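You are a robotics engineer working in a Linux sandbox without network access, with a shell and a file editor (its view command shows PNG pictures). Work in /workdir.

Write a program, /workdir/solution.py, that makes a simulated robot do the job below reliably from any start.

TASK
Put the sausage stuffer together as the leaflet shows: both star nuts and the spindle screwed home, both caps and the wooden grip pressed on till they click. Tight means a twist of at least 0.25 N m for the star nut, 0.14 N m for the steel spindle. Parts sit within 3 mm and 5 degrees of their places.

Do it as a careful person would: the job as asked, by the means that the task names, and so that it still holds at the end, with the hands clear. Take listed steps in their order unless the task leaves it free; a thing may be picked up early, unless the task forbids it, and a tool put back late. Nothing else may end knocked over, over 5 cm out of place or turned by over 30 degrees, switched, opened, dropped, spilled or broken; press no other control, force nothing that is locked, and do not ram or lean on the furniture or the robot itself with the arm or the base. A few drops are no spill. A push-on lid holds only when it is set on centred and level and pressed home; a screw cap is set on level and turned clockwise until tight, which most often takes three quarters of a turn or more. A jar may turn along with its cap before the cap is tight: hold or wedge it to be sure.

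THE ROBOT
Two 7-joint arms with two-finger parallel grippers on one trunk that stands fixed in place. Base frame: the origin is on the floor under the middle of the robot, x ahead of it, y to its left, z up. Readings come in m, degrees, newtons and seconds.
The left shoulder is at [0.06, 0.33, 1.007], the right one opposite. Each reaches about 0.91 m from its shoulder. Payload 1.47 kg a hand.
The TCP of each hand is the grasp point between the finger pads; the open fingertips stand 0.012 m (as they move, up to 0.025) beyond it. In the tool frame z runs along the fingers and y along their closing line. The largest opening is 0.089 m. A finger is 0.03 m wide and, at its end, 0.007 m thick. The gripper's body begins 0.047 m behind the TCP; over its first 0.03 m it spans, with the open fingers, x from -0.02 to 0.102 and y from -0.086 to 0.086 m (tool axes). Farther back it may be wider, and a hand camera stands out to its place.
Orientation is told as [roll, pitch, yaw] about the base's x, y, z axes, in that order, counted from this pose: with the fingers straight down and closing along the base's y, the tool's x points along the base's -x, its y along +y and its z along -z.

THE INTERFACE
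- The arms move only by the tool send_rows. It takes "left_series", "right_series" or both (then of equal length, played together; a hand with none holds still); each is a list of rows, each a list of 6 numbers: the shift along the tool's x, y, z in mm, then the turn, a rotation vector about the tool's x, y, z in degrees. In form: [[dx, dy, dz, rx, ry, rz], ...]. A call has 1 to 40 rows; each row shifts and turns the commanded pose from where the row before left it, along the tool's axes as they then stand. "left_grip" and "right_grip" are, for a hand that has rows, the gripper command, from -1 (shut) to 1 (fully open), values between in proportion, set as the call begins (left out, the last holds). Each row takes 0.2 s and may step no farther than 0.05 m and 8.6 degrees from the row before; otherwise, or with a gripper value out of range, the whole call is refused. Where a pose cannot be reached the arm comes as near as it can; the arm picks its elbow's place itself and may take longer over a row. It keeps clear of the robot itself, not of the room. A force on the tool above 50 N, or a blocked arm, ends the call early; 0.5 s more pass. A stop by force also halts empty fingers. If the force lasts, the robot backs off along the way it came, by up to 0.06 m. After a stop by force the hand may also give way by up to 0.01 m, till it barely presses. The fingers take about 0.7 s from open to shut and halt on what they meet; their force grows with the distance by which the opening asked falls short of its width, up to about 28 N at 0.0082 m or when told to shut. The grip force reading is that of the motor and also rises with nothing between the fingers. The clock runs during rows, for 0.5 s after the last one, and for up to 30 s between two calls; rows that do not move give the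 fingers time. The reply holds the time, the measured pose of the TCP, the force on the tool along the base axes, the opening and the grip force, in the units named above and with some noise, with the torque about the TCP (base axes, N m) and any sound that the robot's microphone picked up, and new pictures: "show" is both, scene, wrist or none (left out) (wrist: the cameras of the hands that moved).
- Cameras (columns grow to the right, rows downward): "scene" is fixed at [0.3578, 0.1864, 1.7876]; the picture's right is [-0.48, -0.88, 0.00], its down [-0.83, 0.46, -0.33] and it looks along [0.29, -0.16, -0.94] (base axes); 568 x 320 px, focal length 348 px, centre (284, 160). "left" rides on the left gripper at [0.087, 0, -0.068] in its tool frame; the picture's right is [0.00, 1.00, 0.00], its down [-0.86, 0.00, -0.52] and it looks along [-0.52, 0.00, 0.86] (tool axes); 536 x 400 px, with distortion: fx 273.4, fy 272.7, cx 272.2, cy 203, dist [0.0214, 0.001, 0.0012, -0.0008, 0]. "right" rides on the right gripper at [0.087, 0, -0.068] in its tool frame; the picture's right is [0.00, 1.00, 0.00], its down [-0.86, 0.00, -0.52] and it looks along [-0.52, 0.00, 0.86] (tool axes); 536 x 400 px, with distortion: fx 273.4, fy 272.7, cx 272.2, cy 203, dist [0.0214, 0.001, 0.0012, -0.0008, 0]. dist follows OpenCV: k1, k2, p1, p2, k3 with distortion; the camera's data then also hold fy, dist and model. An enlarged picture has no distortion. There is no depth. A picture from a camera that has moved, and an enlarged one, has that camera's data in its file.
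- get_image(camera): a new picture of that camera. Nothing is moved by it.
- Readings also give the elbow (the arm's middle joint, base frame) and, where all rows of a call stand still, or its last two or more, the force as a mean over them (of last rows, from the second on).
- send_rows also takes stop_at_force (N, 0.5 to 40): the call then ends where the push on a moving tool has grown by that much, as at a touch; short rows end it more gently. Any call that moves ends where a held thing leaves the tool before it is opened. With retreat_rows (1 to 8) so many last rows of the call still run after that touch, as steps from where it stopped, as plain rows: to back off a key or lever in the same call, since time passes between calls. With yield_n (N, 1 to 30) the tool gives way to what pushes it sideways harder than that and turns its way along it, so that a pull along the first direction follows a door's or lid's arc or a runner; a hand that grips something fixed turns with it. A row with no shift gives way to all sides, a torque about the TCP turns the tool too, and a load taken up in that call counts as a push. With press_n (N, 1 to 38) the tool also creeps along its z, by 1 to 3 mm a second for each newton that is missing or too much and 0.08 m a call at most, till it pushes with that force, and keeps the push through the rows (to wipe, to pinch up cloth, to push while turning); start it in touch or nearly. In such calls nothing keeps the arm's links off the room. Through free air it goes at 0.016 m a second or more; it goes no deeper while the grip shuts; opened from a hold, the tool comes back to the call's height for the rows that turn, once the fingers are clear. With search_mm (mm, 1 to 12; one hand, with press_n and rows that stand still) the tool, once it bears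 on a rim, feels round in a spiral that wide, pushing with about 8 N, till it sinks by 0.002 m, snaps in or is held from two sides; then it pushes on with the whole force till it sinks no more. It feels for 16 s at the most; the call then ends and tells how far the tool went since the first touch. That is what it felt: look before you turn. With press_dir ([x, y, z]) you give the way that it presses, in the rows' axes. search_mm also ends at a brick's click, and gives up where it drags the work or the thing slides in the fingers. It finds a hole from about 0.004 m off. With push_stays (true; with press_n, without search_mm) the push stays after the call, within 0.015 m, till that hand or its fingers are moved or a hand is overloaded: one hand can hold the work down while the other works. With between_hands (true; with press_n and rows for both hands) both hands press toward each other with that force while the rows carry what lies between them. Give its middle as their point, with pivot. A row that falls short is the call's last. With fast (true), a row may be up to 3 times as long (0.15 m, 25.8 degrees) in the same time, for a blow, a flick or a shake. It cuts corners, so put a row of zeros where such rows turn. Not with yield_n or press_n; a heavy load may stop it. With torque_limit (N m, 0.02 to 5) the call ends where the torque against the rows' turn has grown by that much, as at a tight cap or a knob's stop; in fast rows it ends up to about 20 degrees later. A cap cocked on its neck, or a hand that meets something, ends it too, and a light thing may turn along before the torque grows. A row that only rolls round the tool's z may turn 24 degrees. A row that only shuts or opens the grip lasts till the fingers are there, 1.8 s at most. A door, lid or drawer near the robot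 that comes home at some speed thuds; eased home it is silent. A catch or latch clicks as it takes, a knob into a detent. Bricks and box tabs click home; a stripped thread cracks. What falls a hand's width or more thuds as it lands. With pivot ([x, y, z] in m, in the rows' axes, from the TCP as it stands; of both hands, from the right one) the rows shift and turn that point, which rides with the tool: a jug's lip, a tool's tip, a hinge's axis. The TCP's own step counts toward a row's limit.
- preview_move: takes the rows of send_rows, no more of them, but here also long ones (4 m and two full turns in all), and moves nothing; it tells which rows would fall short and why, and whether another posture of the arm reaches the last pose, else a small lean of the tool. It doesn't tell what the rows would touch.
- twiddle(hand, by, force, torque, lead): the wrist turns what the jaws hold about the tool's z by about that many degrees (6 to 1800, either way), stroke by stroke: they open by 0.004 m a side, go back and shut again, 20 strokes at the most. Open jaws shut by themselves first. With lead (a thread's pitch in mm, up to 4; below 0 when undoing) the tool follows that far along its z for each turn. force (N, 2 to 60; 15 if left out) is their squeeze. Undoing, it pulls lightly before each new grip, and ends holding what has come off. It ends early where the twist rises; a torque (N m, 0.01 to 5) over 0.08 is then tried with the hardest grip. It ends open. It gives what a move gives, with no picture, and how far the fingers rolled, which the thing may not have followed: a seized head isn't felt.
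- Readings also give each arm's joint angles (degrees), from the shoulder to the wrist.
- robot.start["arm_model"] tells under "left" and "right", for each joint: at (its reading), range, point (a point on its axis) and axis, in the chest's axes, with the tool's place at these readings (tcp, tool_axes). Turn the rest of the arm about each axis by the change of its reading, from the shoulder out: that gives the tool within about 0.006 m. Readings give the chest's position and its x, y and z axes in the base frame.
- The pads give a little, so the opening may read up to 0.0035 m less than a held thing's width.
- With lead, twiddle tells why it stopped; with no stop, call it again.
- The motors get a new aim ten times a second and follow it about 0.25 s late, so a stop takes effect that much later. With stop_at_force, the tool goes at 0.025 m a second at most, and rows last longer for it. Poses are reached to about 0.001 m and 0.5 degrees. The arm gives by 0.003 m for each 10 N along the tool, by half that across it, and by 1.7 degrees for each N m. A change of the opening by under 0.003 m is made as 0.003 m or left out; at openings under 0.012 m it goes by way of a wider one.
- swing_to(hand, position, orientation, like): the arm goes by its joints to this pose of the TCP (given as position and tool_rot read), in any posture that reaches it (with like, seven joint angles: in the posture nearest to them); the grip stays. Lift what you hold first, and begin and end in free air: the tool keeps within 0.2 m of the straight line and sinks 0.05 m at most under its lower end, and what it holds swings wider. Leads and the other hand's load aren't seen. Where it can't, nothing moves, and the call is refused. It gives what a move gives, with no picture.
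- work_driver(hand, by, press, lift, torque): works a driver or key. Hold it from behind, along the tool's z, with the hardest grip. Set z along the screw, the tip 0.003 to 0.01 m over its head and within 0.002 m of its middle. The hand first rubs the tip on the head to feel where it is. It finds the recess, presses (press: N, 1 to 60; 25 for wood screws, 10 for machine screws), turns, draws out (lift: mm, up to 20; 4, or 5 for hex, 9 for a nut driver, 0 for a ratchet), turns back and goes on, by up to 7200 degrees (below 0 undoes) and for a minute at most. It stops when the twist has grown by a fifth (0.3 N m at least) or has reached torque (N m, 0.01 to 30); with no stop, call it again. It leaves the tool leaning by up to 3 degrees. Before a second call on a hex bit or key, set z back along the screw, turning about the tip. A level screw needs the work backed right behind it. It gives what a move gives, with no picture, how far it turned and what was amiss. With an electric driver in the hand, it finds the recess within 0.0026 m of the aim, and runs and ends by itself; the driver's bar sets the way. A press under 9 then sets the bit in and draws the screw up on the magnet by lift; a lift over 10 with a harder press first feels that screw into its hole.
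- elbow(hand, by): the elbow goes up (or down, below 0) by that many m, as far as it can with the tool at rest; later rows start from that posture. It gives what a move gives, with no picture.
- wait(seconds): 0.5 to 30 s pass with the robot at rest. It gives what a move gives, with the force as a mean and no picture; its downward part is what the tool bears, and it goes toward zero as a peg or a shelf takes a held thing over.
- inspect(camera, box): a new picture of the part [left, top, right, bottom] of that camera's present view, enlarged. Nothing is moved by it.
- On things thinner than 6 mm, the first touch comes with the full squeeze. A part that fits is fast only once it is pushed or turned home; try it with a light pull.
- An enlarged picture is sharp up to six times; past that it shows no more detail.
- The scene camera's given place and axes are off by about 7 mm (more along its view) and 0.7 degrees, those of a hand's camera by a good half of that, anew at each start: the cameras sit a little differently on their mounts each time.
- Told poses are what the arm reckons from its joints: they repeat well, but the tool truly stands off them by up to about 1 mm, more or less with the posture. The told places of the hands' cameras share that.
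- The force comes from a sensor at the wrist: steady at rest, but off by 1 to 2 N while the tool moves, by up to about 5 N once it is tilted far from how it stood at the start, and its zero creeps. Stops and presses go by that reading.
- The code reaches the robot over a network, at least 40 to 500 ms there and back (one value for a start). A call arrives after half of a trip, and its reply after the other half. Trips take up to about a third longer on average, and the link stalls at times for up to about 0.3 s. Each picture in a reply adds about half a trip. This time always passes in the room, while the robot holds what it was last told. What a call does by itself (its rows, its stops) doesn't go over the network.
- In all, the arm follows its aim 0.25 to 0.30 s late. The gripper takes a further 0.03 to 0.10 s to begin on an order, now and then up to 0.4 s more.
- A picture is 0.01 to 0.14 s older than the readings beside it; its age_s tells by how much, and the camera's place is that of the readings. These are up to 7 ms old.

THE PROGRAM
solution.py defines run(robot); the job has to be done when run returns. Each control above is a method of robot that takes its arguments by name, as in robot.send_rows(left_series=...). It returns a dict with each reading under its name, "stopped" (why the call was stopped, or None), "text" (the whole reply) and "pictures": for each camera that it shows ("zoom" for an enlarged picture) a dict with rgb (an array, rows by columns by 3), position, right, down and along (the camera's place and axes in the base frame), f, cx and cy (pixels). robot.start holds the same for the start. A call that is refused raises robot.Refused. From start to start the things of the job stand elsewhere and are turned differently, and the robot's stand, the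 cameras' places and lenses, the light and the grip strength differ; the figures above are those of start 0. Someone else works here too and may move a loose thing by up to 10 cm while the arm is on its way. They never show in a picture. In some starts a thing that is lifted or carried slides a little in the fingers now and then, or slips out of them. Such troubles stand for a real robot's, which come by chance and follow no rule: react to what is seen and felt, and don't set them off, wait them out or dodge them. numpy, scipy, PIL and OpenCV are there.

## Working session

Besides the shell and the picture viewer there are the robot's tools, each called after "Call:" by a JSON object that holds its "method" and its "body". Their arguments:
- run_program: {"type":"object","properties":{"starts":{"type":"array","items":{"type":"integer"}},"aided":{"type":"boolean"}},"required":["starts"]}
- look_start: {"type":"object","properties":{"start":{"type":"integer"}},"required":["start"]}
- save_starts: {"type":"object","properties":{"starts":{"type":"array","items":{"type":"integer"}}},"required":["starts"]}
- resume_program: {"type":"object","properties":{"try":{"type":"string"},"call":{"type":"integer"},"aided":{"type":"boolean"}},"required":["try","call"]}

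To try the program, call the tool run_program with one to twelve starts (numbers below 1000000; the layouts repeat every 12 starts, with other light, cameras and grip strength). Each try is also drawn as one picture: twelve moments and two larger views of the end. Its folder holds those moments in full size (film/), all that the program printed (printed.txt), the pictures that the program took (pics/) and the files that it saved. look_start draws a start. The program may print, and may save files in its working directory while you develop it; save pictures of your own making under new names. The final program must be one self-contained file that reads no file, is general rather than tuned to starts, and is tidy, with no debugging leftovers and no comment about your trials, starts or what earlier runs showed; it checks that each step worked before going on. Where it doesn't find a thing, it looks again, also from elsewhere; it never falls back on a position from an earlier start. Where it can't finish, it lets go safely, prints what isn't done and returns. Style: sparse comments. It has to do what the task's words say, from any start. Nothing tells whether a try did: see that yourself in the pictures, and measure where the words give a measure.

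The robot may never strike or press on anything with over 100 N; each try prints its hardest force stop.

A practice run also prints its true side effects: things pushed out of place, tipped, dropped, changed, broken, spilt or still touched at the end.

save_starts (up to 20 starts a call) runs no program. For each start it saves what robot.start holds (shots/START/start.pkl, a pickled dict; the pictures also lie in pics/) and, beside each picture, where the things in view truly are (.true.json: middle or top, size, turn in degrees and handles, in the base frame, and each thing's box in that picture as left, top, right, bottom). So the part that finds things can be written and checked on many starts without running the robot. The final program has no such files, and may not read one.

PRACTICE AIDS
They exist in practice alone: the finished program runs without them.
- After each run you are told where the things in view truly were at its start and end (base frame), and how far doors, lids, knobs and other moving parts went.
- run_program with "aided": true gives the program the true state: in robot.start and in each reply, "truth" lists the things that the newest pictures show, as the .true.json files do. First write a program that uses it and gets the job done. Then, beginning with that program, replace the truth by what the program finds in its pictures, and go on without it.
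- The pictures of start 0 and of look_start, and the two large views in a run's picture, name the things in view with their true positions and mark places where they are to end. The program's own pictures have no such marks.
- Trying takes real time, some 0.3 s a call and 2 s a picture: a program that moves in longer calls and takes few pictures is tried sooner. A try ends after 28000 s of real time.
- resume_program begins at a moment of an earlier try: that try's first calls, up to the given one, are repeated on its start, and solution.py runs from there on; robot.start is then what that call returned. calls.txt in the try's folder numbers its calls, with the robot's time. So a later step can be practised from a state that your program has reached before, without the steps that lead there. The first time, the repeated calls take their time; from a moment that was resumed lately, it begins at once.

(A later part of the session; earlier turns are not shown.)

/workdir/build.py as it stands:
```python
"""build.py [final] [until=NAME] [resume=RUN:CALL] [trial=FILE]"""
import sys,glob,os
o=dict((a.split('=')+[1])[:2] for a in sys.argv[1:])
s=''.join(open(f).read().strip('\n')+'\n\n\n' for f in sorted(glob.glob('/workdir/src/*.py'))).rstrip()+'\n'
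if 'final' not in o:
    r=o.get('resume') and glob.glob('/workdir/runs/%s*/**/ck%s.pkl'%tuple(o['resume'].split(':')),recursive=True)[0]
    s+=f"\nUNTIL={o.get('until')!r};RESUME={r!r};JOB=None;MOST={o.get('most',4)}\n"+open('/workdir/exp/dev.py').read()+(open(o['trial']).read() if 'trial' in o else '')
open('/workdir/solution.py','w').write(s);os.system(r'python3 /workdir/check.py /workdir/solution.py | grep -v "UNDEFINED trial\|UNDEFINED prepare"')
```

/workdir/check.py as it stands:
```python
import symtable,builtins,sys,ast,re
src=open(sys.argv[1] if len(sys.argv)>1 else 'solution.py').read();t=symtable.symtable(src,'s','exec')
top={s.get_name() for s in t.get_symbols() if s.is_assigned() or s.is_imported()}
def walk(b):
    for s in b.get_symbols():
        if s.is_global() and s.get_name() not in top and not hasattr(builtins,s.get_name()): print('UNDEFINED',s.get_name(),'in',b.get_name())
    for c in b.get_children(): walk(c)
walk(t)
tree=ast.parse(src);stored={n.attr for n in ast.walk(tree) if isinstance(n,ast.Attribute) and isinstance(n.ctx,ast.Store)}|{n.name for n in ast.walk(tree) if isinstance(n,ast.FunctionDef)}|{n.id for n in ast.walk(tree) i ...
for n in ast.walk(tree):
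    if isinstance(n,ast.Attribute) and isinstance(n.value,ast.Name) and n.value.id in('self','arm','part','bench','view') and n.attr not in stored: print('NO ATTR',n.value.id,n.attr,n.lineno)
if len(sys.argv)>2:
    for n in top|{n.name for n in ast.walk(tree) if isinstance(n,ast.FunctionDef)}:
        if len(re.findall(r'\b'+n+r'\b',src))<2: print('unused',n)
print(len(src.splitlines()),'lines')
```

```bash
cd /workdir && cat src/d_vision.py src/f_bench.py
```

```text
# ---------------------------------------------------------------- pictures

# Middle and spread of log(red / green), log(blue / green) and log(brightness), with the table's wood as the reference.
TABLE_TONE = np.array([153, 128, 89])
TONES = {"green": ((-0.32, -0.18, 4.5), (0.13, 0.10, 0.5)), "pink": ((0.31, -0.11, 4.8), (0.12, 0.08, 0.5)),
         "white": ((0.02, -0.08, 5.3), (0.07, 0.10, 0.3)), "black": ((0.0, -0.01, 3.9), (0.10, 0.12, 0.75)),
         "yellow": ((0.24, -1.45, 4.95), (0.14, 0.80, 0.7)), "red": ((1.05, -0.14, 4.9), (0.50, 0.20, 0.7)),
         "wood": ((0.33, -0.58, 4.9), (0.11, 0.20, 0.5)), "steel": ((0.0, -0.04, 5.0), (0.09, 0.12, 0.7)),
         "blue": ((-0.24, 0.17, 4.7), (0.12, 0.12, 0.7)), "table": ((0.18, -0.36, 4.9), (0.09, 0.18, 0.7))}
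SEEN = 0.2  # the least support by picture edges at which a thing counts as seen
REACHES = 3, 3, 2, 2, 1.2, 1.2, 0.7, 0.7  # how far, in mm, each round of a fit looks for those edges


def camera_of(picture):
    return frame(picture["along"], picture["down"], picture["position"])


def thinned(items, most):
    return items if len(items) <= most else items[(spread(most) * len(items)).astype(int)]


def batches(items, most):
    return np.array_split(items, len(items) // most + 1)


def unscreened(points, eye, screens):
    seen = np.ones(len(points), bool)
    for shape, T in screens:
        if seen.any():
            back = inv(T)
            seen[seen] = ~shape.hides(apply(back, points[seen]), apply(back, eye))
    return seen


def slopes_of(rgb):
    soft = cv2.GaussianBlur(rgb.astype(np.float32), (0, 0), 0.9)
    light = cv2.blur(soft.mean(2), (21, 21))[..., None] + 30
    return [cv2.Sobel(soft, -1, dx, 1 - dx, scale=1 / 8) / light for dx in (1, 0)]


def balance(rgb):
    """The gains that give the table's wood, the warmest large surface in the picture, its usual colour."""
    samples = cv2.blur(rgb, (3, 3))[::3, ::3].reshape(-1, 3) + 4.0
    warmth = np.log(samples[:, 0] / samples[:, 2]) * (samples[:, 0] > 70)
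    return TABLE_TONE / np.median(samples[warmth > np.percentile(warmth, 92) - 0.15], 0)


class View:
    """A picture with its camera, and the (shape, pose) pairs that always stand in its way."""

    def __init__(self, picture, camera, screens=(), gains=None):
        self.rgb, self.f = picture["rgb"], picture["f"]
        self.soft, self.gains = cv2.GaussianBlur(self.rgb, (0, 0), 0.8), balance(self.rgb) if gains is None else gains
        self.centre = np.array([picture["cx"], picture["cy"]]) - 0.5
        self.camera, self.screens = camera, list(screens)
        self.size = np.array(self.rgb.shape[1::-1])
        self.slopes = [np.int16(slope * 5000) for slope in slopes_of(self.rgb)]
        self.maps = None

    @property
    def eye(self):
        return self.camera[:3, 3]

    def pixels(self, points):
        p = (points - self.eye) @ self.camera[:3, :3]
        return self.centre + self.f * p[..., :2] / np.maximum(p[..., 2:], MM)

    def likeness(self, colour, points):
        """How well the picture matches the colour at each point, from 0 to 1."""
        middle, scatter = np.float32(TONES[colour])
        uv = np.clip(self.pixels(points) + 0.5, 0, self.size - 1).astype(int)
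        red, green, blue = np.float32((self.soft[uv[:, 1], uv[:, 0]] + 4.0) * self.gains).T
        away = (np.log([red / green, blue / green, np.maximum(np.maximum(red, green), blue)]).T - middle) / scatter
        return 1 / (1 + np.square(dot(away * away, away * away)))

    def frames(self, points):
        uv = self.pixels(points)
        return ((uv > 4) & (uv < self.size - 5)).all(1)

    def shows(self, points, screens=()):
        seen = self.frames(points)
        seen[seen] = unscreened(points[seen], self.eye, [*screens, *self.screens])
        return seen

    def edges(self, group, screens=(), most=400):
        """Points and tangents of the edges that this view shows of a group of (shape, pose) pairs."""
        found = []
        for shape, T in group:
            rows = shape.edges[shape.outline(apply(inv(T), self.eye))] @ T[:3, :3].T
            rows[:, 0] += T[:3, 3]
            found.append(thinned(rows[self.frames(rows[:, 0])], most))
        points, tangents, *normals = np.concatenate(found).transpose(1, 0, 2)
        seen = self.shows(points + 0.3 * MM * unit(sum(normals)), [*group, *screens])
        seen &= norm(np.cross(unit(points - self.eye), tangents)) > 0.2
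        return points[seen], tangents[seen]

    def covers(self, group, screens):
        return len(self.edges(group, screens)[0]) > 25

    def trace(self, points, tangents, reach):
        """For each model edge point: its side direction, the picture edge's offset along it, and that edge's weight."""
        side = unit(np.cross(points - self.eye, tangents))
        uv = self.pixels(points)
        along = unit(self.pixels(points + 1e-4 * tangents) - uv)
        normal = along[:, ::-1] * [1, -1]
        scale = dot(self.pixels(points + 1e-4 * side) - uv, normal) / 1e-4 + 1e-9
        span = int(np.clip(np.ceil(reach * np.median(np.abs(scale))), 2, 60)) + 1
        paces = np.arange(-span, span + 1)
        grid = uv[:, None] + normal[:, None] * paces[:, None]
        stride = (along * np.maximum(np.abs(scale) * MM, 2)[:, None])[:, None]
        gx, gy = (sum(cv2.remap(slope, np.float32(grid + k * stride), None, cv2.INTER_LINEAR) / 15000 for k in (-1, 0, 1))
                  for slope in self.slopes)
        strength, skew = (norm(gx * d[:, :1, None] + gy * d[:, 1:, None]) for d in (normal, along))
        left, mid, right = strength[:, :-2], strength[:, 1:-1], strength[:, 2:]
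        clear = np.maximum(mid - 2 * skew[:, 1:-1] - 0.006, 0)
        weight = clear / (clear + 0.02) * ((mid > left) & (mid >= right))
        best = np.arange(len(uv)), np.argmax(weight * np.exp(-1.5 * (paces[1:-1] / span) ** 2), 1)
        peak = 0.5 * (left[best] - right[best]) / np.minimum(left[best] - 2 * mid[best] + right[best], -1e-9)
        return side, (paces[1:-1][best[1]] + np.clip(peak, -1, 1)) / scale, weight[best]

    def response(self, points, tangents, offsets):
        """For each offset: the summed strength of like-running picture edges near the shifted points."""
        if self.maps is None:
            size = self.size * min(1.0, np.median(norm(points - self.eye)) / (self.f * 0.5 * MM))
            gx, gy = slopes_of(cv2.resize(self.rgb, size.astype(int), interpolation=cv2.INTER_AREA))
            maps = []
            for c, s, _ in level(np.arange(12) * 15.0).tolist():
                clear = np.maximum(norm(gy * c - gx * s) - 1.5 * norm(gx * c + gy * s) - 0.006, 0)
                maps.append(cv2.GaussianBlur(cv2.dilate(255 * clear / (clear + 0.03), None), (0, 0), 1.0))
            self.maps = np.array(maps).astype(np.uint8)
        size = np.array(self.maps.shape[:0:-1])
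        runs = np.round(heading(self.pixels(points + 1e-4 * tangents) - self.pixels(points)) / 15).astype(int) % 12
        spots = (np.clip((self.pixels(points + some[:, None]) + 0.5) * (size / self.size), 0, size - 1).astype(int)
                 for some in batches(offsets, 500))
        return np.concatenate([self.maps[runs, uv[..., 1], uv[..., 0]].sum(1) for uv in spots]) / 255


def scan(group, offsets, views, screens=()):
    """The score and motion of the offset at which a group's edges meet most picture edges."""
    total, count = np.zeros(len(offsets)), 15
    for view in views:
        points, tangents = view.edges(group, screens, 150)
        if len(points):
            total += view.response(points, tangents, offsets)
            count += len(points)
    return total.max() / count, shift(offsets[total.argmax()])


def leeway(millimetres, degrees, axes=np.eye(4)):
    """How firmly a fit is held to its first guess: the standard deviations along and about the given axes."""
    both = np.kron(np.eye(2), axes[:3, :3])
    return both @ np.diag(np.r_[np.multiply(millimetres, MM), np.radians(degrees)] ** -2.0) @ both.T


def refine(group, views, firmness, screens=(), reaches=REACHES, sway=0.002):
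    """Fits a rigid group of (shape, pose) pairs to the picture edges. Gives its edges' support and its first pose.

    Each view as a whole may be off by the share sway of its distance."""
    about = apply(group[0][1], group[0][0].middle)
    state, support, found = np.zeros(6), 0.0, []
    for i, reach in enumerate(np.multiply(reaches, MM)):
        motion = nudged(np.eye(4), state, about)
        if i % 2 == 0:
            moved, back = [(shape, motion @ T) for shape, T in group], inv(motion)
            found = [(view, *view.edges(moved, screens)) for view in views]
        H, g, hits, count = firmness.copy(), -firmness @ state, 0.0, 5
        for view, points, tangents in found:
            if len(points):
                points = apply(motion @ back, points)
                side, offset, weight = view.trace(points, tangents, reach)
                distance = np.median(norm(points - view.eye))
                weight = weight / (1 + (offset / max(reach / 2, 2 * distance / view.f)) ** 2) ** 2
                hits, count = hits + weight.sum(), count + len(points)
                J = np.c_[side, np.cross(points - about - state[:3], side), offset]
                N = J.T @ (J * weight[:, None]) / (0.3 * MM + distance / view.f) ** 2
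                N -= N[:, :3] @ np.linalg.solve(N[:3, :3] + np.eye(3) / (sway * distance) ** 2, N[:3])
                H, g = H + N[:6, :6], g + N[:6, 6]
        state += np.linalg.solve(H, g)
        support = hits / count
    return support, nudged(group[0][1], state, about)


# ---------------------------------------------------------------- the bench

TABLE, BOARD_TOP = 0.720, 0.728
CELL, CORNER, CELLS = 1.5 * MM, np.array([-0.24, -0.66]), np.array([500, 880])
SEARCH_ORDER = "green", "pink", "white", "black", "red", "yellow", "steel", "wood"
FOUND = 0.13


def disc(radius):
    span = np.arange(-int(radius), int(radius) + 1)
    return (np.hypot(span, span[:, None]) <= radius).astype(np.uint8)


def nearest(views, T, count=4):
    return sorted(views, key=lambda view: norm(view.eye - T[:3, 3]))[:count]


def raised(points, height):
    return np.c_[points[:, :2], np.broadcast_to(height, len(points))]


class Bench:
    """What is known of the table: its boards, the parts on it, and a relief of all their heights."""

    def __init__(self, origin, parts):
        self.origin, self.back, self.parts = origin, inv(origin), parts
        self.boards, self.misses, self.snags = [], [], []
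        self.places = apply(origin, raised(CORNER + CELL * lattice(*map(np.arange, CELLS)), 0))
        self.floor = np.full(CELLS, TABLE, np.float32)
        self.fixed, self.bed = self.floor.copy(), self.floor.copy()
        self.barred = np.zeros(CELLS, bool)

    def cells(self, points):
        index = np.clip((apply(self.back, points)[..., :2] - CORNER) / CELL + 0.5, 0, CELLS - 1).astype(int)
        return index[..., 0], index[..., 1]

    def group(self, part, T):
        """The shapes and poses of a part at this pose and of all that is fitted to it."""
        return [(part.shape, T)] + [pair for p in self.parts if p.parent is part for pair in self.group(p, T @ p.place)]

    def others(self, *parts):
        """The shapes and poses of all but these parts and what is fitted to them."""
        def apart(part):
            return part not in parts and (apart(part.parent) if part.parent else part.place is not None)

        return [(part.shape, part.pose) for part in self.parts if apart(part)]

    def heights(self, things, below):
        heights = below.copy()
        for shape, T in things:
            points = apply(T, shape.dense)
            np.maximum.at(heights, self.cells(points), points[:, 2].astype(np.float32))
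        return cv2.morphologyEx(heights, cv2.MORPH_CLOSE, None)

    def ground(self, part, below):
        """The relief that a part can lie on; after an upset that includes the stuffer."""
        base = self.parts[0]
        return self.heights(self.group(base, base.place), below) if part.upset and base.place is not None else below

    def plan_view(self, views, colour, heights, wanted):
        """For each wanted cell of the table: how well the views agree that the colour is there at its height."""
        plan, heights = np.zeros(CELLS, np.float32), cv2.dilate(heights, np.ones((15, 15))).ravel()
        for cells in batches(np.flatnonzero(wanted), 30000):
            points = raised(self.places[cells], heights[cells])
            likes = np.array([view.likeness(colour, points) for view in views])
            likely = likes.max(0) > 0.2
            seen = np.array([view.shows(points[likely]) for view in views])
            plan.flat[cells[likely]] = (likes[:, likely] * seen).sum(0) / np.maximum(seen.sum(0), 1.5)
        return plan

    def guesses(self, part, views, wanted):
        """Poses at which the part's colour patch, seen from above, matches the views."""
        found, floor = [], self.ground(part, self.floor)
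        for tilt in part.rests + part.propped:
            rest = turn(Y, tilt)
            rest[2, 3] = -apply(rest, part.shape.cloud)[:, 2].min()
            skin = part.shape.skin[(part.shape.colours == part.colour) & (part.shape.skin[:, 1] @ rest[2, :3] > 0.3)]
            top = apply(rest, skin[~part.shape.hides(skin[:, 0] + MM * skin[:, 1], 10 * rest[2, :3]), 0])
            middle = top.mean(0)
            plan = self.plan_view(views, part.colour, floor + middle[2], wanted)
            left, near, width, depth = cv2.boundingRect(np.uint8(plan >= min(plan.max(), 0.2)))
            plan = plan[near:near + depth, left:left + width]
            size = int(norm(top - middle).max() / CELL) + 5
            span = 360 if tilt else part.folds and 360 / part.folds
            for yaw in spread(span / np.clip(150 / size, 3, 15)) * span:
                patch = np.zeros((2 * size + 1, 2 * size + 1), np.float32)
                index = (apply(turn(Z, yaw), top - middle)[:, :2] / CELL + size + 0.5).astype(int)
                patch[index[:, 0], index[:, 1]] = 1
                patch = cv2.morphologyEx(patch, cv2.MORPH_CLOSE, disc(2))
                rim = cv2.dilate(patch, disc(4)) - cv2.dilate(patch, disc(1))
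                match = np.zeros(CELLS, np.float32)
                match[near:near + depth, left:left + width] = cv2.filter2D(
                    plan, -1, patch / patch.sum() - 0.8 * rim / rim.sum(), borderType=cv2.BORDER_CONSTANT)
                for _ in range(3 if span else 10):
                    i, j = np.unravel_index(match.argmax(), CELLS)
                    spot = raised(self.places[[match.argmax()]], floor[i, j])[0]
                    found.append((match[i, j], pose(self.origin[:3, :3], spot) @ turn(Z, yaw) @ shift(-middle * [1, 1, 0]) @ rest))
                    match[max(i - 8, 0):i + 9, max(j - 8, 0):j + 9] = -1
        best = max(score for score, _ in found)
        return [T for score, T in found if score > max(0.1, best * (0.6 if part.colour != "steel" else 0.35))]

    def settled(self, shape, T, bed):
        """The pose, tipped and lowered till it lies on the bed."""
        centre, leans = apply(T, shape.centroid), np.radians(lattice(*[np.arange(-15, 15.1, 0.75)] * 2))
        points = apply(T, shape.dense)
        points = thinned(points[points[:, 2] < points[:, 2].min() + 15 * MM], 1500)
        sunk = bed[self.cells(points)] - points[:, 2]
        sunk[sunk > 15 * MM] = sunk.min()
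        lifts = np.concatenate([(sunk - some @ (points - centre)[:, :2].T).max(1) for some in batches(leans, 200)])
        best = np.argmin(lifts + 2 * MM * norm(leans))
        return nudged(T, np.array([0, 0, lifts[best], leans[best, 1], -leans[best, 0], 0]), centre)

    def steady(self, part):
        """Whether a loose part stands on its whole foot."""
        foot = apply(part.pose, part.shape.cloud[part.shape.cloud[:, 2] < 0.5 * MM])
        return (foot[:, 2] - self.bed[self.cells(foot)]).max() < 3 * MM

    def fitted(self, part, T, views, firmness, screens, **options):
        """Refines a part's pose. What is fitted to it helps with that only while the two are still to be moved as one."""
        group = self.group(part, T)
        own = len(group) if part.host and not part.parent else 1
        return refine(group[:own], views, firmness, screens + group[own:], **options)

    def registered(self, root, views, screens):
        """The support and the level shift with which a part and all that is fitted to it best meet the views."""
        rough = scan(self.group(root, root.place), lattice(range(-6, 7), range(-6, 7), [0]) * MM, views, screens)[1]
        support, T = max((refine(self.group(root, T), views, leeway([3, 3, 0.01], [0.002] * 3), screens)
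                          for T in (root.place, rough @ root.place)), key=first)
        return support, T @ inv(root.place)

    def rested(self, part, T, views, screens):
        """Fits a part as it would come to lie, unless a free fit is clearly better. Gives support and pose."""
        free_support, free = self.fitted(part, T, views, leeway([5, 5, 4], [6, 6, 10]), screens)
        support, T, bed = 0.0, free, self.ground(part, self.bed)
        for _ in range(2):
            excess = min(angle(T[:3, 2], Z) - np.array(part.rests + part.propped), key=abs)
            T = turn(np.cross(T[:3, 2], Z) + 1e-9 * X, excess, apply(T, part.shape.middle)) @ T
            support, T = self.fitted(part, self.settled(part.shape, T, bed), views, leeway([5, 5, 0.3], [0.05, 0.05, 10]), screens)
        leaning = angle(free[:3, 2], T[:3, 2]) > 2 or gap(free, T)[1] > 5
        return (free_support, free) if part.grasps and free_support > (1.12 if leaning else 1.5) * support else (support, T)

    def seated(self, part, views):
        """Fits a part somewhere on the way into its seat. Gives support and pose."""
        seat, screens = part.host.pose @ part.seat, self.others(part)
        offsets = lattice(range(-4, 5), range(-4, 5), np.arange(-2, min(part.entry / MM + 4, 40))) * MM
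        starts = [seat @ turn(Z, yaw) for yaw in (range(0, 360 // part.folds, 10) if part.thread else [0])]
        starts += [scan(self.group(part, T), offsets, views, screens)[1] @ T for T in starts]
        firmness = leeway([0.7, 0.7, 2], [0.05, 0.05, 10])
        return max((refine(self.group(part, T), views, firmness, screens) for T in starts), key=first)

    def keyed(self, part, T, views, screens):
        """Turns a nearly symmetric part so that its pins lie where the views show them."""
        if not part.key:
            return T
        pins, count = part.key
        turned = [T @ turn(Z, 360 * k / count) for k in range(count)]
        scores = [scan([(pins, P), *self.group(part, P)[1:]], np.zeros((1, 3)), views, [(part.shape, P), *screens])[0]
                  for P in turned]
        return turned[np.argmax(scores)]

    def agreement(self, part, T, views, screens):
        """How far the part's surface shows its colour, and the ground round it that of table, board or base."""
        def share(colours, points, normals, unseen):
            facing = [points[dot(normals, unit(view.eye - points)) > 0.3] for view in views]
            seen = [p[view.shows(p, self.group(part, T) + screens)] for view, p in zip(views, facing)]
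            likes = np.concatenate([np.max([view.likeness(c, p) for c in colours], 0) for view, p in zip(views, seen)])
            return (likes.sum() + 10 * unseen) / (len(likes) + 10)

        skin = thinned(part.shape.skin[part.shape.colours == part.colour], 600)
        points, normals = apply(T, skin[:, 0] + 0.3 * MM * skin[:, 1]), skin[:, 1] @ T[:3, :3].T
        ground = points + 12 * MM * level(137.5 * np.arange(len(points)))
        ground = raised(ground, np.minimum(self.ground(part, self.floor)[self.cells(ground)] + MM, TABLE + 0.024))
        bare = share(("table", "blue", "green"), ground, Z, 0.7) * max(view.frames(ground).mean() for view in views)
        plain = normals[:, 2] > (0.3 if part.colour == "steel" else -0.5)
        return np.sqrt(share([part.colour], points[plain], normals[plain], 0)) * min(bare / 0.7, 1) ** 2

    def rated(self, part, T, views, screens, least=FOUND):
        """Fits a part near a pose. Gives a score, 0 if too poor and lower where a close look missed it, and the pose."""
        support, T = self.rested(part, T, views, screens)
        centre = apply(T, part.shape.centroid)
        possible = not self.barred[self.cells(centre)] and self.ground(part, self.floor)[self.cells(centre)] < centre[2] + 2 * MM
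        score = support * self.agreement(part, T, views, screens) * possible
        misses = sum(name == part.name and norm(spot - apply(T, part.shape.middle)) < 0.02 for name, spot in self.misses)
        return score * (score > least) * 0.5 ** misses, T

    def seek(self, part, views, least=FOUND):
        """The best score and pose for a part among the cells that nothing known takes up."""
        screens = self.others(part)
        taken = (self.heights(screens, self.fixed) > self.ground(part, self.fixed) + 2 * MM) | self.barred
        offsets = lattice(*[np.linspace(-1, 1, 9) * (3 * MM + part.shape.radius / 12)] * 2, np.arange(-8, 9, 4) * MM)
        trials = [(*scan([(part.shape, T)], offsets, nearest(views, T, 2)), T) for T in self.guesses(part, views, ~taken)]
        trials = [(score, motion @ T) for score, motion, T in sorted(trials, key=lambda trial: -trial[0])]
        tried, results = [], [(0.0, None)]
        for _, T in trials:
            if len(tried) < 6 and not any(alike(T, other, 12, 20) for other in tried):
                tried.append(T)
                results.append(self.rated(part, T, nearest(views, T), screens, least))
        if part.seat is not None and part.host.root.place is not None:
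            support, T = self.seated(part, views)
            score = support * self.agreement(part, T, views, screens)
            results.append((score * (score > least), T))
        score, T = max(results, key=first)
        return (score, self.keyed(part, T, views, screens)) if score else (0.0, None)

    def map_boards(self, views):
        boards = []
        for _ in range(2):
            T = self.seek(Part("board", BOARD, "blue", 2), views)[1]
            if T is None:
                raise Trouble("a board was not found")
            boards.append(T if T[:3, 0] @ self.origin[:3, 1] < 0 else T @ turn(Z, 180))
            on_it = (np.abs(apply(inv(T), raised(self.places, TABLE))[:, :2]) < BOARD.cloud.max(0)[:2]).all(1)
            self.floor.flat[on_it] = self.fixed.flat[on_it] = BOARD_TOP
            self.barred.flat[on_it] = True
        self.boards = sorted(boards, key=lambda T: T[:3, 3] @ self.origin[:3, 1])
        self.bed = self.heights([(CRADLE, self.boards[1])], self.floor)
        self.fixed = self.heights([(PEGS, self.boards[0])], self.bed)

    def map_table(self, views):
        wood = np.uint8(self.plan_view(views, "table", self.floor, np.ones(CELLS)) > 0.4)
        hull = cv2.convexHull(cv2.findNonZero(cv2.morphologyEx(wood, cv2.MORPH_OPEN, disc(4)) | (self.floor > TABLE + MM)))
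        self.barred |= cv2.fillConvexPoly(np.zeros(CELLS, np.uint8), hull, 1) == 0

    def map_leaflet(self, views):
        """Enters the standing leaflet as a ramp that rises behind the near edge of its white face."""
        flat = apply(self.back, self.places)[:, :2]
        behind = ((flat[:, 0] > 0.12) & (np.abs(flat[:, 1]) < 0.45)).reshape(CELLS)
        white = cv2.morphologyEx(np.uint8(self.plan_view(views, "white", self.floor, behind) > 0.25), cv2.MORPH_CLOSE, disc(5))
        for contour in cv2.findContours(white, cv2.RETR_EXTERNAL, cv2.CHAIN_APPROX_SIMPLE)[0]:
            hull = CORNER + CELL * cv2.approxPolyDP(cv2.convexHull(contour), 3, True)[:, 0, ::-1]
            a, b = max(zip(hull, np.roll(hull, -1, 0)), key=lambda side: side[1][1] - side[0][1])
            if norm(b - a) > 0.11:
                along = unit(b - a)
                depth = (flat - a) @ [along[1], -along[0]] + 5 * MM
                under = (depth > 0) & (np.abs((flat - (a + b) / 2) @ along) < max(0.43 - norm(b - a) / 2, 0.22))
                self.fixed.flat[under] = TABLE + np.minimum(0.02 + 1.4 * depth[under], 0.27)
        self.fixed.flat[(flat[:, 0] < -0.15) & (flat[:, 1] > 0.5)] = TABLE + 0.3
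        self.barred = cv2.dilate(np.uint8((self.fixed > BOARD_TOP + MM) & (self.floor < BOARD_TOP - MM)), disc(8)) > 0

    def update(self, views):
        """Seeks all loose parts; a known one keeps its pose unless the views speak clearly against it."""
        if not self.boards:
            self.map_boards(views)
        self.map_leaflet(views)
        self.map_table(views)
        loose = sorted((part for part in self.parts if not part.parent),
                       key=lambda part: (SEARCH_ORDER.index(part.colour), -len(part.shape.cloud)))
        known = {part: self.rated(part, part.place, nearest(views, part.place), self.others(part))[0]
                 for part in loose if part.place is not None}
        for part, score in known.items():
            part.place = part.place if score else None
        for part in loose:
            if known.get(part, 0) < 0.35:
                score, T = self.seek(part, views)
                part.place = T if score > 1.3 * known.get(part, 0) else part.place

    def doubt(self, part):
        if part and not part.parent and part.place is not None:
            self.misses.append((part.name, apply(part.pose, part.shape.middle)))
```

```bash
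cd /workdir && cat exp/dev.py; cat lg.sh rw.sh
```

```text
# ---- development harness (not part of the final program)
import pickle, time, traceback
np.set_printoptions(precision=1, suppress=True, linewidth=220, legacy='1.25')
OUT = open('out.txt', 'w'); RAW = open('raw.txt', 'w'); T0 = time.time()
NAMES = dict(base='stuffer base', canister='filled canister', piston='white piston', crossbar='green crossbar', handwheel='black handwheel', nozzle='white nozzle', nut='star nut', tube='spacer tube', spindle='steel spindle', red='red wheel cap', vent='yellow vent cap', grip='wooden grip')
def P(*a): print(*a, file=OUT, flush=True)
class Spy:
    def __init__(s, r, n=0): s.r, s.n, s.start, s.Refused, s.truth, s.last = r, n, r.start, r.Refused, [], None
    def __getattr__(s, k):
        def f(**kw):
            s.n += 1
            rep = getattr(s.r, k)(**kw); s.last = rep
            if rep.get('truth'): s.truth = rep['truth'] + [u for u in s.truth if not any(u['name'] == w['name'] and (u['name'] not in ('star nut', 'spacer tube') or norm(np.subtract(u['centre'], w['centre'])) < .015) for w in rep['truth'])][:40]
            if k not in ('inspect', 'get_image'):
                a = JOB.active.side if JOB.active else 'left'
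                o = {q.replace(a + '_', ''): (len(v) if 'series' in q else np.round(v, 2).tolist() if not isinstance(v, (str, bool)) else v) for q, v in kw.items()}
                print(s.n, k, o, f"t{rep['clock']:.0f}", np.array(rep[a + '_position']) * 1e3, 'F', np.array(rep[a + '_force']), 'Mz', rep[a + '_torque'][2], 'w', round(rep[a + '_gripper_width'] * 1e3, 1), 'g', rep[a + '_grasp_force'], (rep['stopped'] or '').split(';')[0].replace('stopped in ', '').replace('the force on the tool changed by as much as was asked', 'TOUCH'), {q: v for q, v in rep.items() if not q.startswith(('left', 'right', 'chest', 'stopped')) and q not in ('clock', 'stopped', 'text', 'pictures', 'truth')} or '', file=RAW, flush=True)
            return rep
        return f
def err(part, T, least=0):
    c = apply(T, part.shape.middle); name = next(v for k, v in NAMES.items() if k in part.name)
    us = [u for u in JOB.robot.truth if u['name'] == name]
    if not us: return ''
    u = min(us, key=lambda u: norm(c - u['centre']))
    if norm(c - u['centre']) < least * MM: return ''
    return f"err {(c - u['centre']) * 1e3} tilt {angle(T[:3, 2], Z):.1f}/{u['tilt']} yaw {heading(T[:3, 0]):.1f}/{u['yaw']:.0f}"
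SUP = [0]; CHK = [0, None]; _refine = refine
def refine(*a, **k):
    r = _refine(*a, **k); SUP[0] = r[0]; CHK[:] = max(CHK, r, key=first); return r
REC = [0]; DONE = []
def state(): return dict(places=[(p.parent is not None, p.place) for p in JOB.parts], arms=[(a.side, a.mount, a.aim, a.tool, a.width, a.held and JOB.parts.index(a.held), a.hold) for a in JOB.arms], q=JOB.active and JOB.active.q, fast=[p.fast for p in JOB.parts], seat=[p.seat for p in JOB.parts], upset=[p.upset for p in JOB.parts], handled=JOB.handled and JOB.parts.index(JOB.handled), more=[(a.mount_support, a.held_width, a.room) for a in JOB.arms], gains=[a.gains for a in JOB.arms], done=list(DONE), active=JOB.active and JOB.active.side, surveys=JOB.surveys, n=JOB.robot.n)
def record(tag, part, views, before):
    REC[0] += 1
    pickle.dump(dict(part=JOB.parts.index(part), before=before, after=state(), truth=JOB.robot.truth, views=[(dict(rgb=v.rgb, f=v.f, cx=v.centre[0] + .5, cy=v.centre[1] + .5), v.camera, v.screens[0][1], v.w) for v in views]), open(f'r{REC[0]:03d}_{tag}.pkl', 'wb'))
    return f'r{REC[0]}'
def checkpoint(name, **more):
    b = JOB.bench
    pickle.dump(dict(state(), bench={k: v for k, v in vars(b).items() if k not in ('parts', 'places')}, **more), open(f'ck{JOB.robot.n}.pkl', 'wb')); P(f'== ck {JOB.robot.n} {name} [{time.time() - T0:.0f}s]')
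def wrap(cls, name):
    def deco(f):
        old = getattr(cls, name); setattr(cls, name, lambda *a, **k: f(old, *a, **k))
    return deco
LASTV = []; ALLV = []
@wrap(Arm, 'view_of')
def _(old, a, *x):
    v = old(a, *x); v.w = a.width; LASTV[:] = [v]; ALLV[:] = [None] * len(ALLV[:-3]) + ALLV[-3:] + [v]; return v
@wrap(Arm, 'calibrate')
def _(old, a, *x):
    r = old(a, *x); d = inv(MOUNT) @ a.mount; P('mount', a.side, d[:3, 3] * 1e3, rotvec(d) * 1e3, f'{SUP[0]:.2f}'); return r
@wrap(Bench, 'update')
def _(old, b, views):
    s = state(); r = old(b, views); P('survey', record('survey', JOB.parts[0], views, s), 'missing', [p.name for p in JOB.parts if p.place is None], 'off', [(p.name, e) for p in JOB.parts if not p.parent and p.place is not None for e in [err(p, p.pose, 4)] if e]); return r
@wrap(Job, 'measure')
def _(old, j, part, views, *x, **k):
    s, T = state(), part.pose; CHK[0] = 0
    try: return old(j, part, views, *x, **k)
    finally: len(views) > 1 and P('  see', part.name, record('see', part, views, s), f'{CHK[0]:.2f} {SUP[0]:.2f}', (part.pose - T)[:3, 3] * 1e3, err(part, part.pose))
@wrap(Job, 'measure_hold')
def _(old, j, arm, *x, **k):
    s, H, part = state(), arm.hold, arm.held; CHK[0] = 0
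    try: return old(j, arm, *x, **k)
    finally: P('  hold', record('hold', part, LASTV, s), f'{CHK[0]:.2f} w{arm.width * 1e3:.1f}', (apply(arm.hold, part.shape.middle) - apply(H, part.shape.middle)) * 1e3, np.degrees(rotvec(arm.hold @ inv(H))), err(part, arm.tool @ arm.hold))
@wrap(Job, 'check')
def _(old, j, arm, part, *x, **k):
    s, r, n = state(), None, len(ALLV)
    CHK[:] = 0, part.pose; T = part.pose
    try: r = old(j, arm, part, *x, **k); return r
    finally: P(' over', part.name, record('over', part, ALLV[n:], s), f'views {len(ALLV) - n} sup {CHK[0]:.2f} dz {(CHK[1][2, 3] - T[2, 3]) * 1e3:.1f}', err(part, part.pose))
@wrap(Job, 'pick')
def _(old, j, part, m):
    if m.arm: P(' pick', part.name, m.arm.side, f'cost {m.cost:.1f} tilt {angle((part.pose @ m.grasp)[:3, 2], -Z):.0f} call {j.robot.n}')
    return old(j, part, m)
@wrap(Job, 'insert')
def _(old, j, arm, part):
    checkpoint('insert ' + part.name, insert=1); return old(j, arm, part)
@wrap(Job, 'lower')
def _(old, j, arm, T, *x):
    n = j.robot.n
    try: return old(j, arm, T, *x)
    finally: P(' lower calls', n, j.robot.n - n, 'off', (arm.tool @ arm.hold - T)[:3, 3] * 1e3)
for _n in ('press', 'holds_fast', 'screw', 'tighten', 'push_home', 'set_down', 'let_go'):
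    @wrap(Job, _n)
    def _(old, j, *x, _n=_n):
        n = j.robot.n; r = old(j, *x); j.robot.n > n and P(' ' + _n, n, j.robot.n - n, '' if r is None else r); return r
@wrap(Job, 'fit')
def _(old, j, part):
    if j.parts.index(part) in DONE and part.parent: return
    checkpoint('fit ' + part.name)
    if part.name == UNTIL: raise SystemError('until')
    try: old(j, part)
    except (Trouble, j.robot.Refused) as e:
        P('TROUBLE', e, where(e)); checkpoint('trouble', trouble=1); TROUBLES.append(e)
        if len(TROUBLES) > MOST: raise SystemError('troubles')
        raise
    DONE.append(j.parts.index(part))
TROUBLES = []
PATHS = []
@wrap(Arm, 'run')
def _(old, a, path, *x, **k):
    q, T = a.q, a.aim
    r = old(a, path, *x, **k)
    if len(path) > 3:
        PATHS.append((a.side, q, T, np.array(path), a.q, a.tool))
        if not r and not alike(a.tool, path[-1], 6, 3): P(' SHORT', a.robot.n, gap(a.tool, path[-1]), np.degrees(a.q), a.robot.last['text'][:200])
    return r
@wrap(Arm, 'swing')
def _(old, a, *x):
    n = a.robot.n; old(a, *x); P(' swing', a.side, n, a.robot.n - n, alike(a.tool, x[0], 5, 3))
def where(e): return ' < '.join(f'{f.name}:{f.lineno}' for f in traceback.extract_tb(e.__traceback__)[::-1] if f.name not in ('_', '<lambda>'))
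def run(robot):
    global JOB
    JOB = None; spy = Spy(robot); JOB = j = Job(spy)
    try:
        if RESUME:
            d = pickle.load(open(RESUME, 'rb')); spy.n = d['n']; j.bench = Bench(d['bench']['origin'], j.parts); vars(j.bench).update(d['bench']); j.surveys = d['surveys']
            for p, (fitted, T) in zip(j.parts, d['places']): p.parent, p.place = p.host if fitted else None, T
            j.arms = [a for a in j.arms if a.side in [x[0] for x in d['arms']]]
            for a, (side, a.mount, a.aim, was, _, held, a.hold) in zip(j.arms, d['arms']):
                a.aim = a.tool @ inv(was) @ a.aim
                a.held = held and j.parts[held]
                if side == d['active']: j.active = a
            DONE[:] = d['done']
            for p, p.fast, p.seat in zip(j.parts, d['fast'], d.get('seat', [None] * 20)): pass
            for p, p.upset in zip(j.parts, d.get('upset', [])): pass
            j.handled = d.get('handled') and j.parts[d['handled']]
            if d.get('trouble') and j.handled: j.handled.upset = True
            for a, (a.mount_support, a.held_width, a.room) in zip(j.arms, d['more']): pass
            for a, a.gains in zip(j.arms, d.get('gains', [1., 1.])): pass
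            if 'prepare' in globals(): prepare(j)
            if 'trial' in globals(): return trial(j, d.get('insert'))
            if d.get('insert'): j.insert(j.active, j.active.held)
            if d.get('trouble'): j.let_go(); j.survey()
        left = j.assemble(); P('LEFT', [p.name for p in left]); print('left', [p.name for p in left])
    except Exception as e:
        P(repr(e), where(e)); checkpoint('crash')
    pickle.dump(PATHS, open('paths.pkl', 'wb'))
    import resource; P(f'end call {spy.n} [{time.time() - T0:.0f}s, cpu {time.process_time():.0f}s, {resource.getrusage(0).ru_maxrss // 1024} MB]')
#!/bin/bash
# lg.sh [run-prefix] : out.txt (without see/hold lines unless V=1) and contact calls
for d in $(ls -d /workdir/runs/${1:-$(ls /workdir/runs | tail -1 | cut -c1-3)}*); do echo "## $(basename $d)"
if [ -n "$V" ]; then cat $d/out.txt; else grep -v '^  see\|^  hold' $d/out.txt; fi
[ -n "$R" ] && grep "$R" $d/raw.txt | sed "s/send_rows //; s/'//g; s/stop_at_force/saf/; s/ (left hand)//; s/ (right hand)//" | cut -c1-330
done; true
#!/bin/bash
# rw.sh run from to
awk -v a=$2 -v b=$3 '$1>=a && $1<=b' /workdir/runs/$1*/raw.txt | sed "s/send_rows //; s/'//g; s/stop_at_force/saf/; s/ (left hand)//; s/ (right hand)//; s/series/n/; s/  */ /g" | cut -c1-${4:-190}
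```

```bash
cd /workdir && export OMP_NUM_THREADS=1 OPENBLAS_NUM_THREADS=1 && (nohup python3 exp/dry.py 5 0 1 2 3 4 6 7 8 9 10 11 > v/dry.txt 2>&1 &) ; grep -n "ck" runs/032_start185/out.txt | tail -8; python3 build.py resume=032_start185:980 most=6
```

```text
175: pick handwheel right cost 1.0 tilt 20 call 899
181:== ck 924 insert handwheel [2027s]
184:== ck 933 fit red cap [2036s]
187: pick red cap right cost 0.7 tilt 0 call 941
193:== ck 966 insert red cap [2082s]
197:== ck 980 fit wooden grip [2098s]
200: pick wooden grip right cost 1.5 tilt 30 call 988
206:== ck 1014 insert wooden grip [2145s]
2066 lines
```

Call:
{"method": "resume_program", "body": {"try": "032_start185", "call": 980, "aided": true}}

```text
start 185: the program ran to its end; ended at 2577 s after 429 calls; force stops 1, the hardest at 55 N; side effects: none; picture: runs/033_start185/film.png
truly, at the start (base frame, m): stuffer base middle [0.611, -0.394, 0.805], turned -27.0 degrees; filled canister middle [0.815, -0.171, 0.778], turned -135.0 degrees; white nozzle middle [0.903, -0.12, 0.742], turned 67.0 degrees; white piston middle [0.629, -0.172, 0.746], turned -36.0 degrees; green crossbar middle [0.396, -0.53, 0.744], turned -135.0 degrees; spacer tube middle [0.478, -0.555, 0.793], turned -135.0 degrees; spacer tube middle [0.428, -0.604, 0.793], turned -135.0 degrees; black handwheel middle [0.817, -0.031, 0.741], turned -135.0 degrees; star nut middle [0.398, -0.409, 0.738], turned -110.0 degrees; star nut middle [0.312, -0.444, 0.73], turned 170.0 degrees; yellow vent cap middle [0.304, -0.627, 0.741], turned -127.0 degrees; steel spindle middle [0.304, -0.533, 0.741], turned 144.0 degrees; red wheel cap middle [0.487, -0.498, 0.737], turned 67.0 degrees; wooden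 grip middle [0.237, -0.549, 0.748], turned 0.0 degrees; press parts board middle [0.371, -0.562, 0.739], turned -135.0 degrees; canister board middle [0.788, -0.145, 0.728], turned -135.0 degrees
truly, at the end (base frame, m): stuffer base middle [0.611, -0.395, 0.805], turned -27.0 degrees; filled canister middle [0.616, -0.385, 0.786], turned -27.0 degrees; white nozzle middle [0.663, -0.319, 0.733], turned -7.0 degrees; white piston middle [0.631, -0.172, 0.746], turned -36.0 degrees; green crossbar middle [0.428, -0.596, 0.744], turned -146.0 degrees; spacer tube middle [0.544, -0.495, 0.785], turned 156.0 degrees; spacer tube middle [0.554, -0.437, 0.744], turned -171.0 degrees; black handwheel middle [0.575, -0.24, 0.74], turned 78.0 degrees; star nut middle [0.446, -0.473, 0.738], turned -118.0 degrees; star nut middle [0.717, -0.428, 0.756], turned -23.0 degrees; yellow vent cap middle [0.596, -0.212, 0.727], turned -55.0 degrees; steel spindle middle [0.331, -0.578, 0.741], turned 136.0 degrees; red wheel cap middle [0.52, -0.573, 0.737], turned 57.0 degrees; wooden grip middle [0.545, -0.602, 0.748], turned 71.0 degrees; canister board middle [0.789, -0.145, 0.728], turned -135.0 degrees; leaflet middle [0.806, -0.635, 0.853], turned -132.0 degrees
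Looking again: the handwheel is not where it was
Looking again: the handwheel is not where it was
Looking again: the spindle is not where it was
Looking again: the spindle is not where it was
Looking again: the spindle is not where it was
Looking again: the spindle is not where it was
```

View /workdir/runs/033_start185/film.png

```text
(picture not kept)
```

```bash
cd /workdir && head -30 runs/033_start185/out.txt | cut -c1-250; head -5 runs/033_start185/calls.txt | cut -c1-200; cat v/dry.txt | cut -c1-250
```

```text
 let_go 980 1 
 swing right 1006 1 True
mount right [ 0.5 -3.   2.4] [ 7.5 -0.3 -7. ] 0.88
survey r1 missing [] off []
== ck 1019 fit wooden grip [978s]
 swing right 1020 1 True
  see wooden grip r2 0.66 0.63 [-0.2 -0.9 -0. ] err [-0.3 -0.3 -0.1] tilt 0.0/0 yaw -32.6/-8
 pick wooden grip right cost 0.9 tilt 15 call 1027
  see wooden grip r3 0.71 0.71 [ 0.   0.2 -0. ] err [-0.2  0.1 -0.1] tilt 0.0/0 yaw -33.5/-8
  hold r4 0.76 w20.0 [ 0.5 -0.  -0. ] [ 0.3  0.6 -0.4] err [-0.1  0.5 -0.8] tilt 0.8/0 yaw -33.1/-7
  hold r5 0.69 w20.0 [ 0.1  0.  -0.2] [ 0. -0. -0.] err [ 0.4 -0.3 -0.6] tilt 0.1/1 yaw -86.8/-61
TROUBLE the handwheel is not where it was measure:1597 < approach:1566 < offer:1738 < fit:1878
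== ck 1046 trouble [1014s]
  hold r6 0.74 w20.0 [ 0.  -0.1  0. ] [ 0.2 -0.1 -0.2] err [ 0.3  0.3 -0.2] tilt 0.5/1 yaw -90.1/-64
 set_down 1047 6 
 let_go 1046 7 
mount right [ 0.5 -3.   2.4] [ 7.5 -0.3 -7. ] 0.88
survey r7 missing [] off []
== ck 1089 fit wooden grip [1061s]
  see wooden grip r8 0.68 0.68 [ 0.  -0.2  0.6] err [-0.5 -0.2 -0.5] tilt 0.1/0 yaw -44.9/-64
 pick wooden grip right cost 0.3 tilt 0 call 1095
  see wooden grip r9 0.73 0.64 [0. 0. 0.] err [-0.5 -0.  -0.5] tilt 0.1/0 yaw -46.0/-64
  hold r10 0.71 w20.4 [-0.2 -0.  -0.3] [0.4 0.2 0. ] err [-0.2  0.3 -0.3] tilt 0.6/1 yaw -46.1/-65
  hold r11 0.68 w20.4 [-0.1 -0.1  0.1] [ 0.2 -0.1 -0.1] err [-0.3 -0.7 -0.3] tilt 0.4/0 yaw 93.5/75
TROUBLE the handwheel is not where it was measure:1597 < approach:1566 < offer:1738 < fit:1878
== ck 1114 trouble [1097s]
  hold r12 0.72 w20.4 [-0.3  0.1  0.2] [0.  0.1 0. ] err [ 0.  -0.8 -0.7] tilt 0.3/0 yaw 90.1/71
 set_down 1115 6 
 let_go 1114 7 
 swing right 1146 1 True
1 1.4 s send_rows
2 3.5 s send_rows
3 11.1 s send_rows
4 20.1 s send_rows
5 22.1 s send_rows
5 |cani r3.3 t15 in15 |nozz r6.1 t38 set39 r0.5 t6 in0 |vent r0.0 t0 set0 r1.7 t0 in0 |pist r0.6 t0 in0 |tube r1.5 t0 in0 |tube r1.5 t0 in0 |cros r0.6 t0 in0 |star r0.7 t10 in10 r0.3 t0 x10 |star r5.2 t37 in40 r0.3 t0 swing x10 |spin r6.1 t52 in30 r2
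0 |cani l3.3 t15 in15 |nozz l2.7 t21 in15 |vent r0.2 t9 set0 r2.3 t15 in15 |pist r2.8 t30 in30 |tube r2.0 t30 swing in30 |tube r5.1 t40 in40 |cros l1.9 t20 in20 |star l1.1 t10 in10 l2.0 t20 x19 |star r1.5 t20 in20 r1.3 t20 x36 |spin r4.9 t22 in60 l4.
1 |cani l0.1 t0 in0 |nozz l3.2 t14 set21 l0.5 t6 in0 |vent l0.0 t0 set0 r4.6 t15 in15 |pist l1.0 t0 in0 |tube l2.0 t30 in30 |tube r2.0 t30 in30 |cros l1.7 t20 in20 |star l0.1 t0 in0 l0.5 t0 x13 |star l1.7 t13 in10 l1.8 t20 x19 |spin r5.3 t7 in75 l3.2
2 |cani l2.8 t15 in15 |nozz l0.7 t6 in1 |vent l0.1 t9 set0 r1.4 t0 in0 |pist l2.3 t30 in30 |tube r3.1 t40 in40 |tube l2.0 t30 in30 |cros l1.7 t20 in20 |star l1.3 t20 in20 l2.3 t30 x19 |star l2.5 t30 in30 l2.2 t30 x36 |spin r6.0 t8 in75 l5.2 t30 swing
3 |cani l0.1 t0 in0 |nozz l0.9 t0 swing in0 |vent l0.3 t0 set0 l2.7 t15 in15 |pist l0.9 t0 in0 |tube swing l1.4 t0 in0 |tube l1.5 t0 in0 |cros l0.3 t0 in0 |star l0.0 t0 swing in0 l0.4 t0 x10 |star l0.1 t0 in0 l0.4 t0 x10 |spin l2.1 t15 in15 l2.7 t0 x
4 |cani l0.0 t0 in0 |nozz l0.4 t0 in0 |vent l0.0 t0 set0 r4.1 t0 l1.9 t0 in0 |pist l1.4 t0 in0 |tube r1.7 t10 in10 |tube r2.0 t30 in30 |cros r1.2 t10 in10 |star l0.0 t0 in0 l0.3 t0 x10 |star l0.8 t10 in10 l2.3 t30 x19 |spin r5.1 t16 swing in60 l2.8 t
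6 |cani l0.0 t0 in0 |nozz l1.7 t9 in15 |vent l0.0 t0 set0 r6.7 t45 in45 |pist l0.6 t0 in0 |tube r1.7 t10 in10 |tube l2.0 t30 in30 |cros l1.7 t20 in20 |star l1.5 t13 in10 l0.3 t0 x10 |star r3.4 t40 in40 l1.3 t20 x19 |spin r5.1 t16 swing in60 l2.8 t0 x
7 |cani l0.2 t5 in5 |nozz l4.9 t5 in15 |vent l0.0 t0 set0 r1.5 t0 in0 |pist l1.8 t10 in10 |tube r2.0 t30 in30 |tube l2.0 t30 in30 |cros l1.3 t10 in10 |star l0.6 t10 in10 l1.3 t20 x19 |star r1.4 t20 in20 l1.6 t20 swing x19 |spin r6.0 t23 in60 l4.0 t15
8 |cani l0.0 t0 in0 |nozz l5.0 t16 in15 |vent l0.0 t0 set0 r1.7 t0 in0 |pist l0.7 t0 in0 |tube l2.0 t30 in30 |tube l3.2 t40 in40 |cros l1.7 t20 in20 |star swing l0.6 t10 in10 l0.4 t0 x10 |star l1.5 t12 in10 l0.6 t10 x19 |spin r11.6 t7 set7 r4.6 t22 i
9 |cani l0.1 t0 in0 |nozz l0.9 t0 in0 |vent l0.0 t0 set0 r1.5 t0 in0 |pist l0.7 t0 in0 |tube r2.0 t30 in30 |tube l2.0 t30 in30 |cros r2.6 t30 in30 |star l0.8 t3 in0 l0.5 t0 x10 |star l0.6 t10 in10 l1.5 t20 x19 |spin r6.5 t7 swing in90 l3.1 t15 x19 |h
10 |cani l0.0 t0 in0 |nozz l0.4 t0 in0 |vent l0.0 t0 set0 r2.2 t15 in15 |pist l1.0 t0 in0 |tube r2.0 t30 in30 |tube l3.2 t40 in40 |cros l1.7 t20 in20 |star r1.0 t10 in10 l0.7 t10 x19 |star l0.0 t0 in0 l0.4 t0 x10 |spin r5.6 t16 swing in60 l2.6 t0 x13
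11 |cani l0.2 t0 in0 |nozz l3.4 t21 in15 |vent l0.8 t20 set20 l1.5 t0 in0 |pist l0.7 t0 swing in0 |tube l1.4 t0 in0 |tube l1.6 t0 in0 |cros l0.3 t0 in0 |star l0.0 t0 in0 l0.3 t0 x10 |star l0.1 t0 in0 l0.5 t0 x10 |spin l6.3 t8 swing in90 l2.7 t0 x10 |
```

```bash
cd /workdir; rm -rf runs/033_start185/r*.pkl; cp -r src src_034; python3 build.py most=6; df -h /workdir | tail -1; du -sh runs
```

```text
2066 lines
/dev/vda        252G   14G   68G  17% /
13G	runs
```

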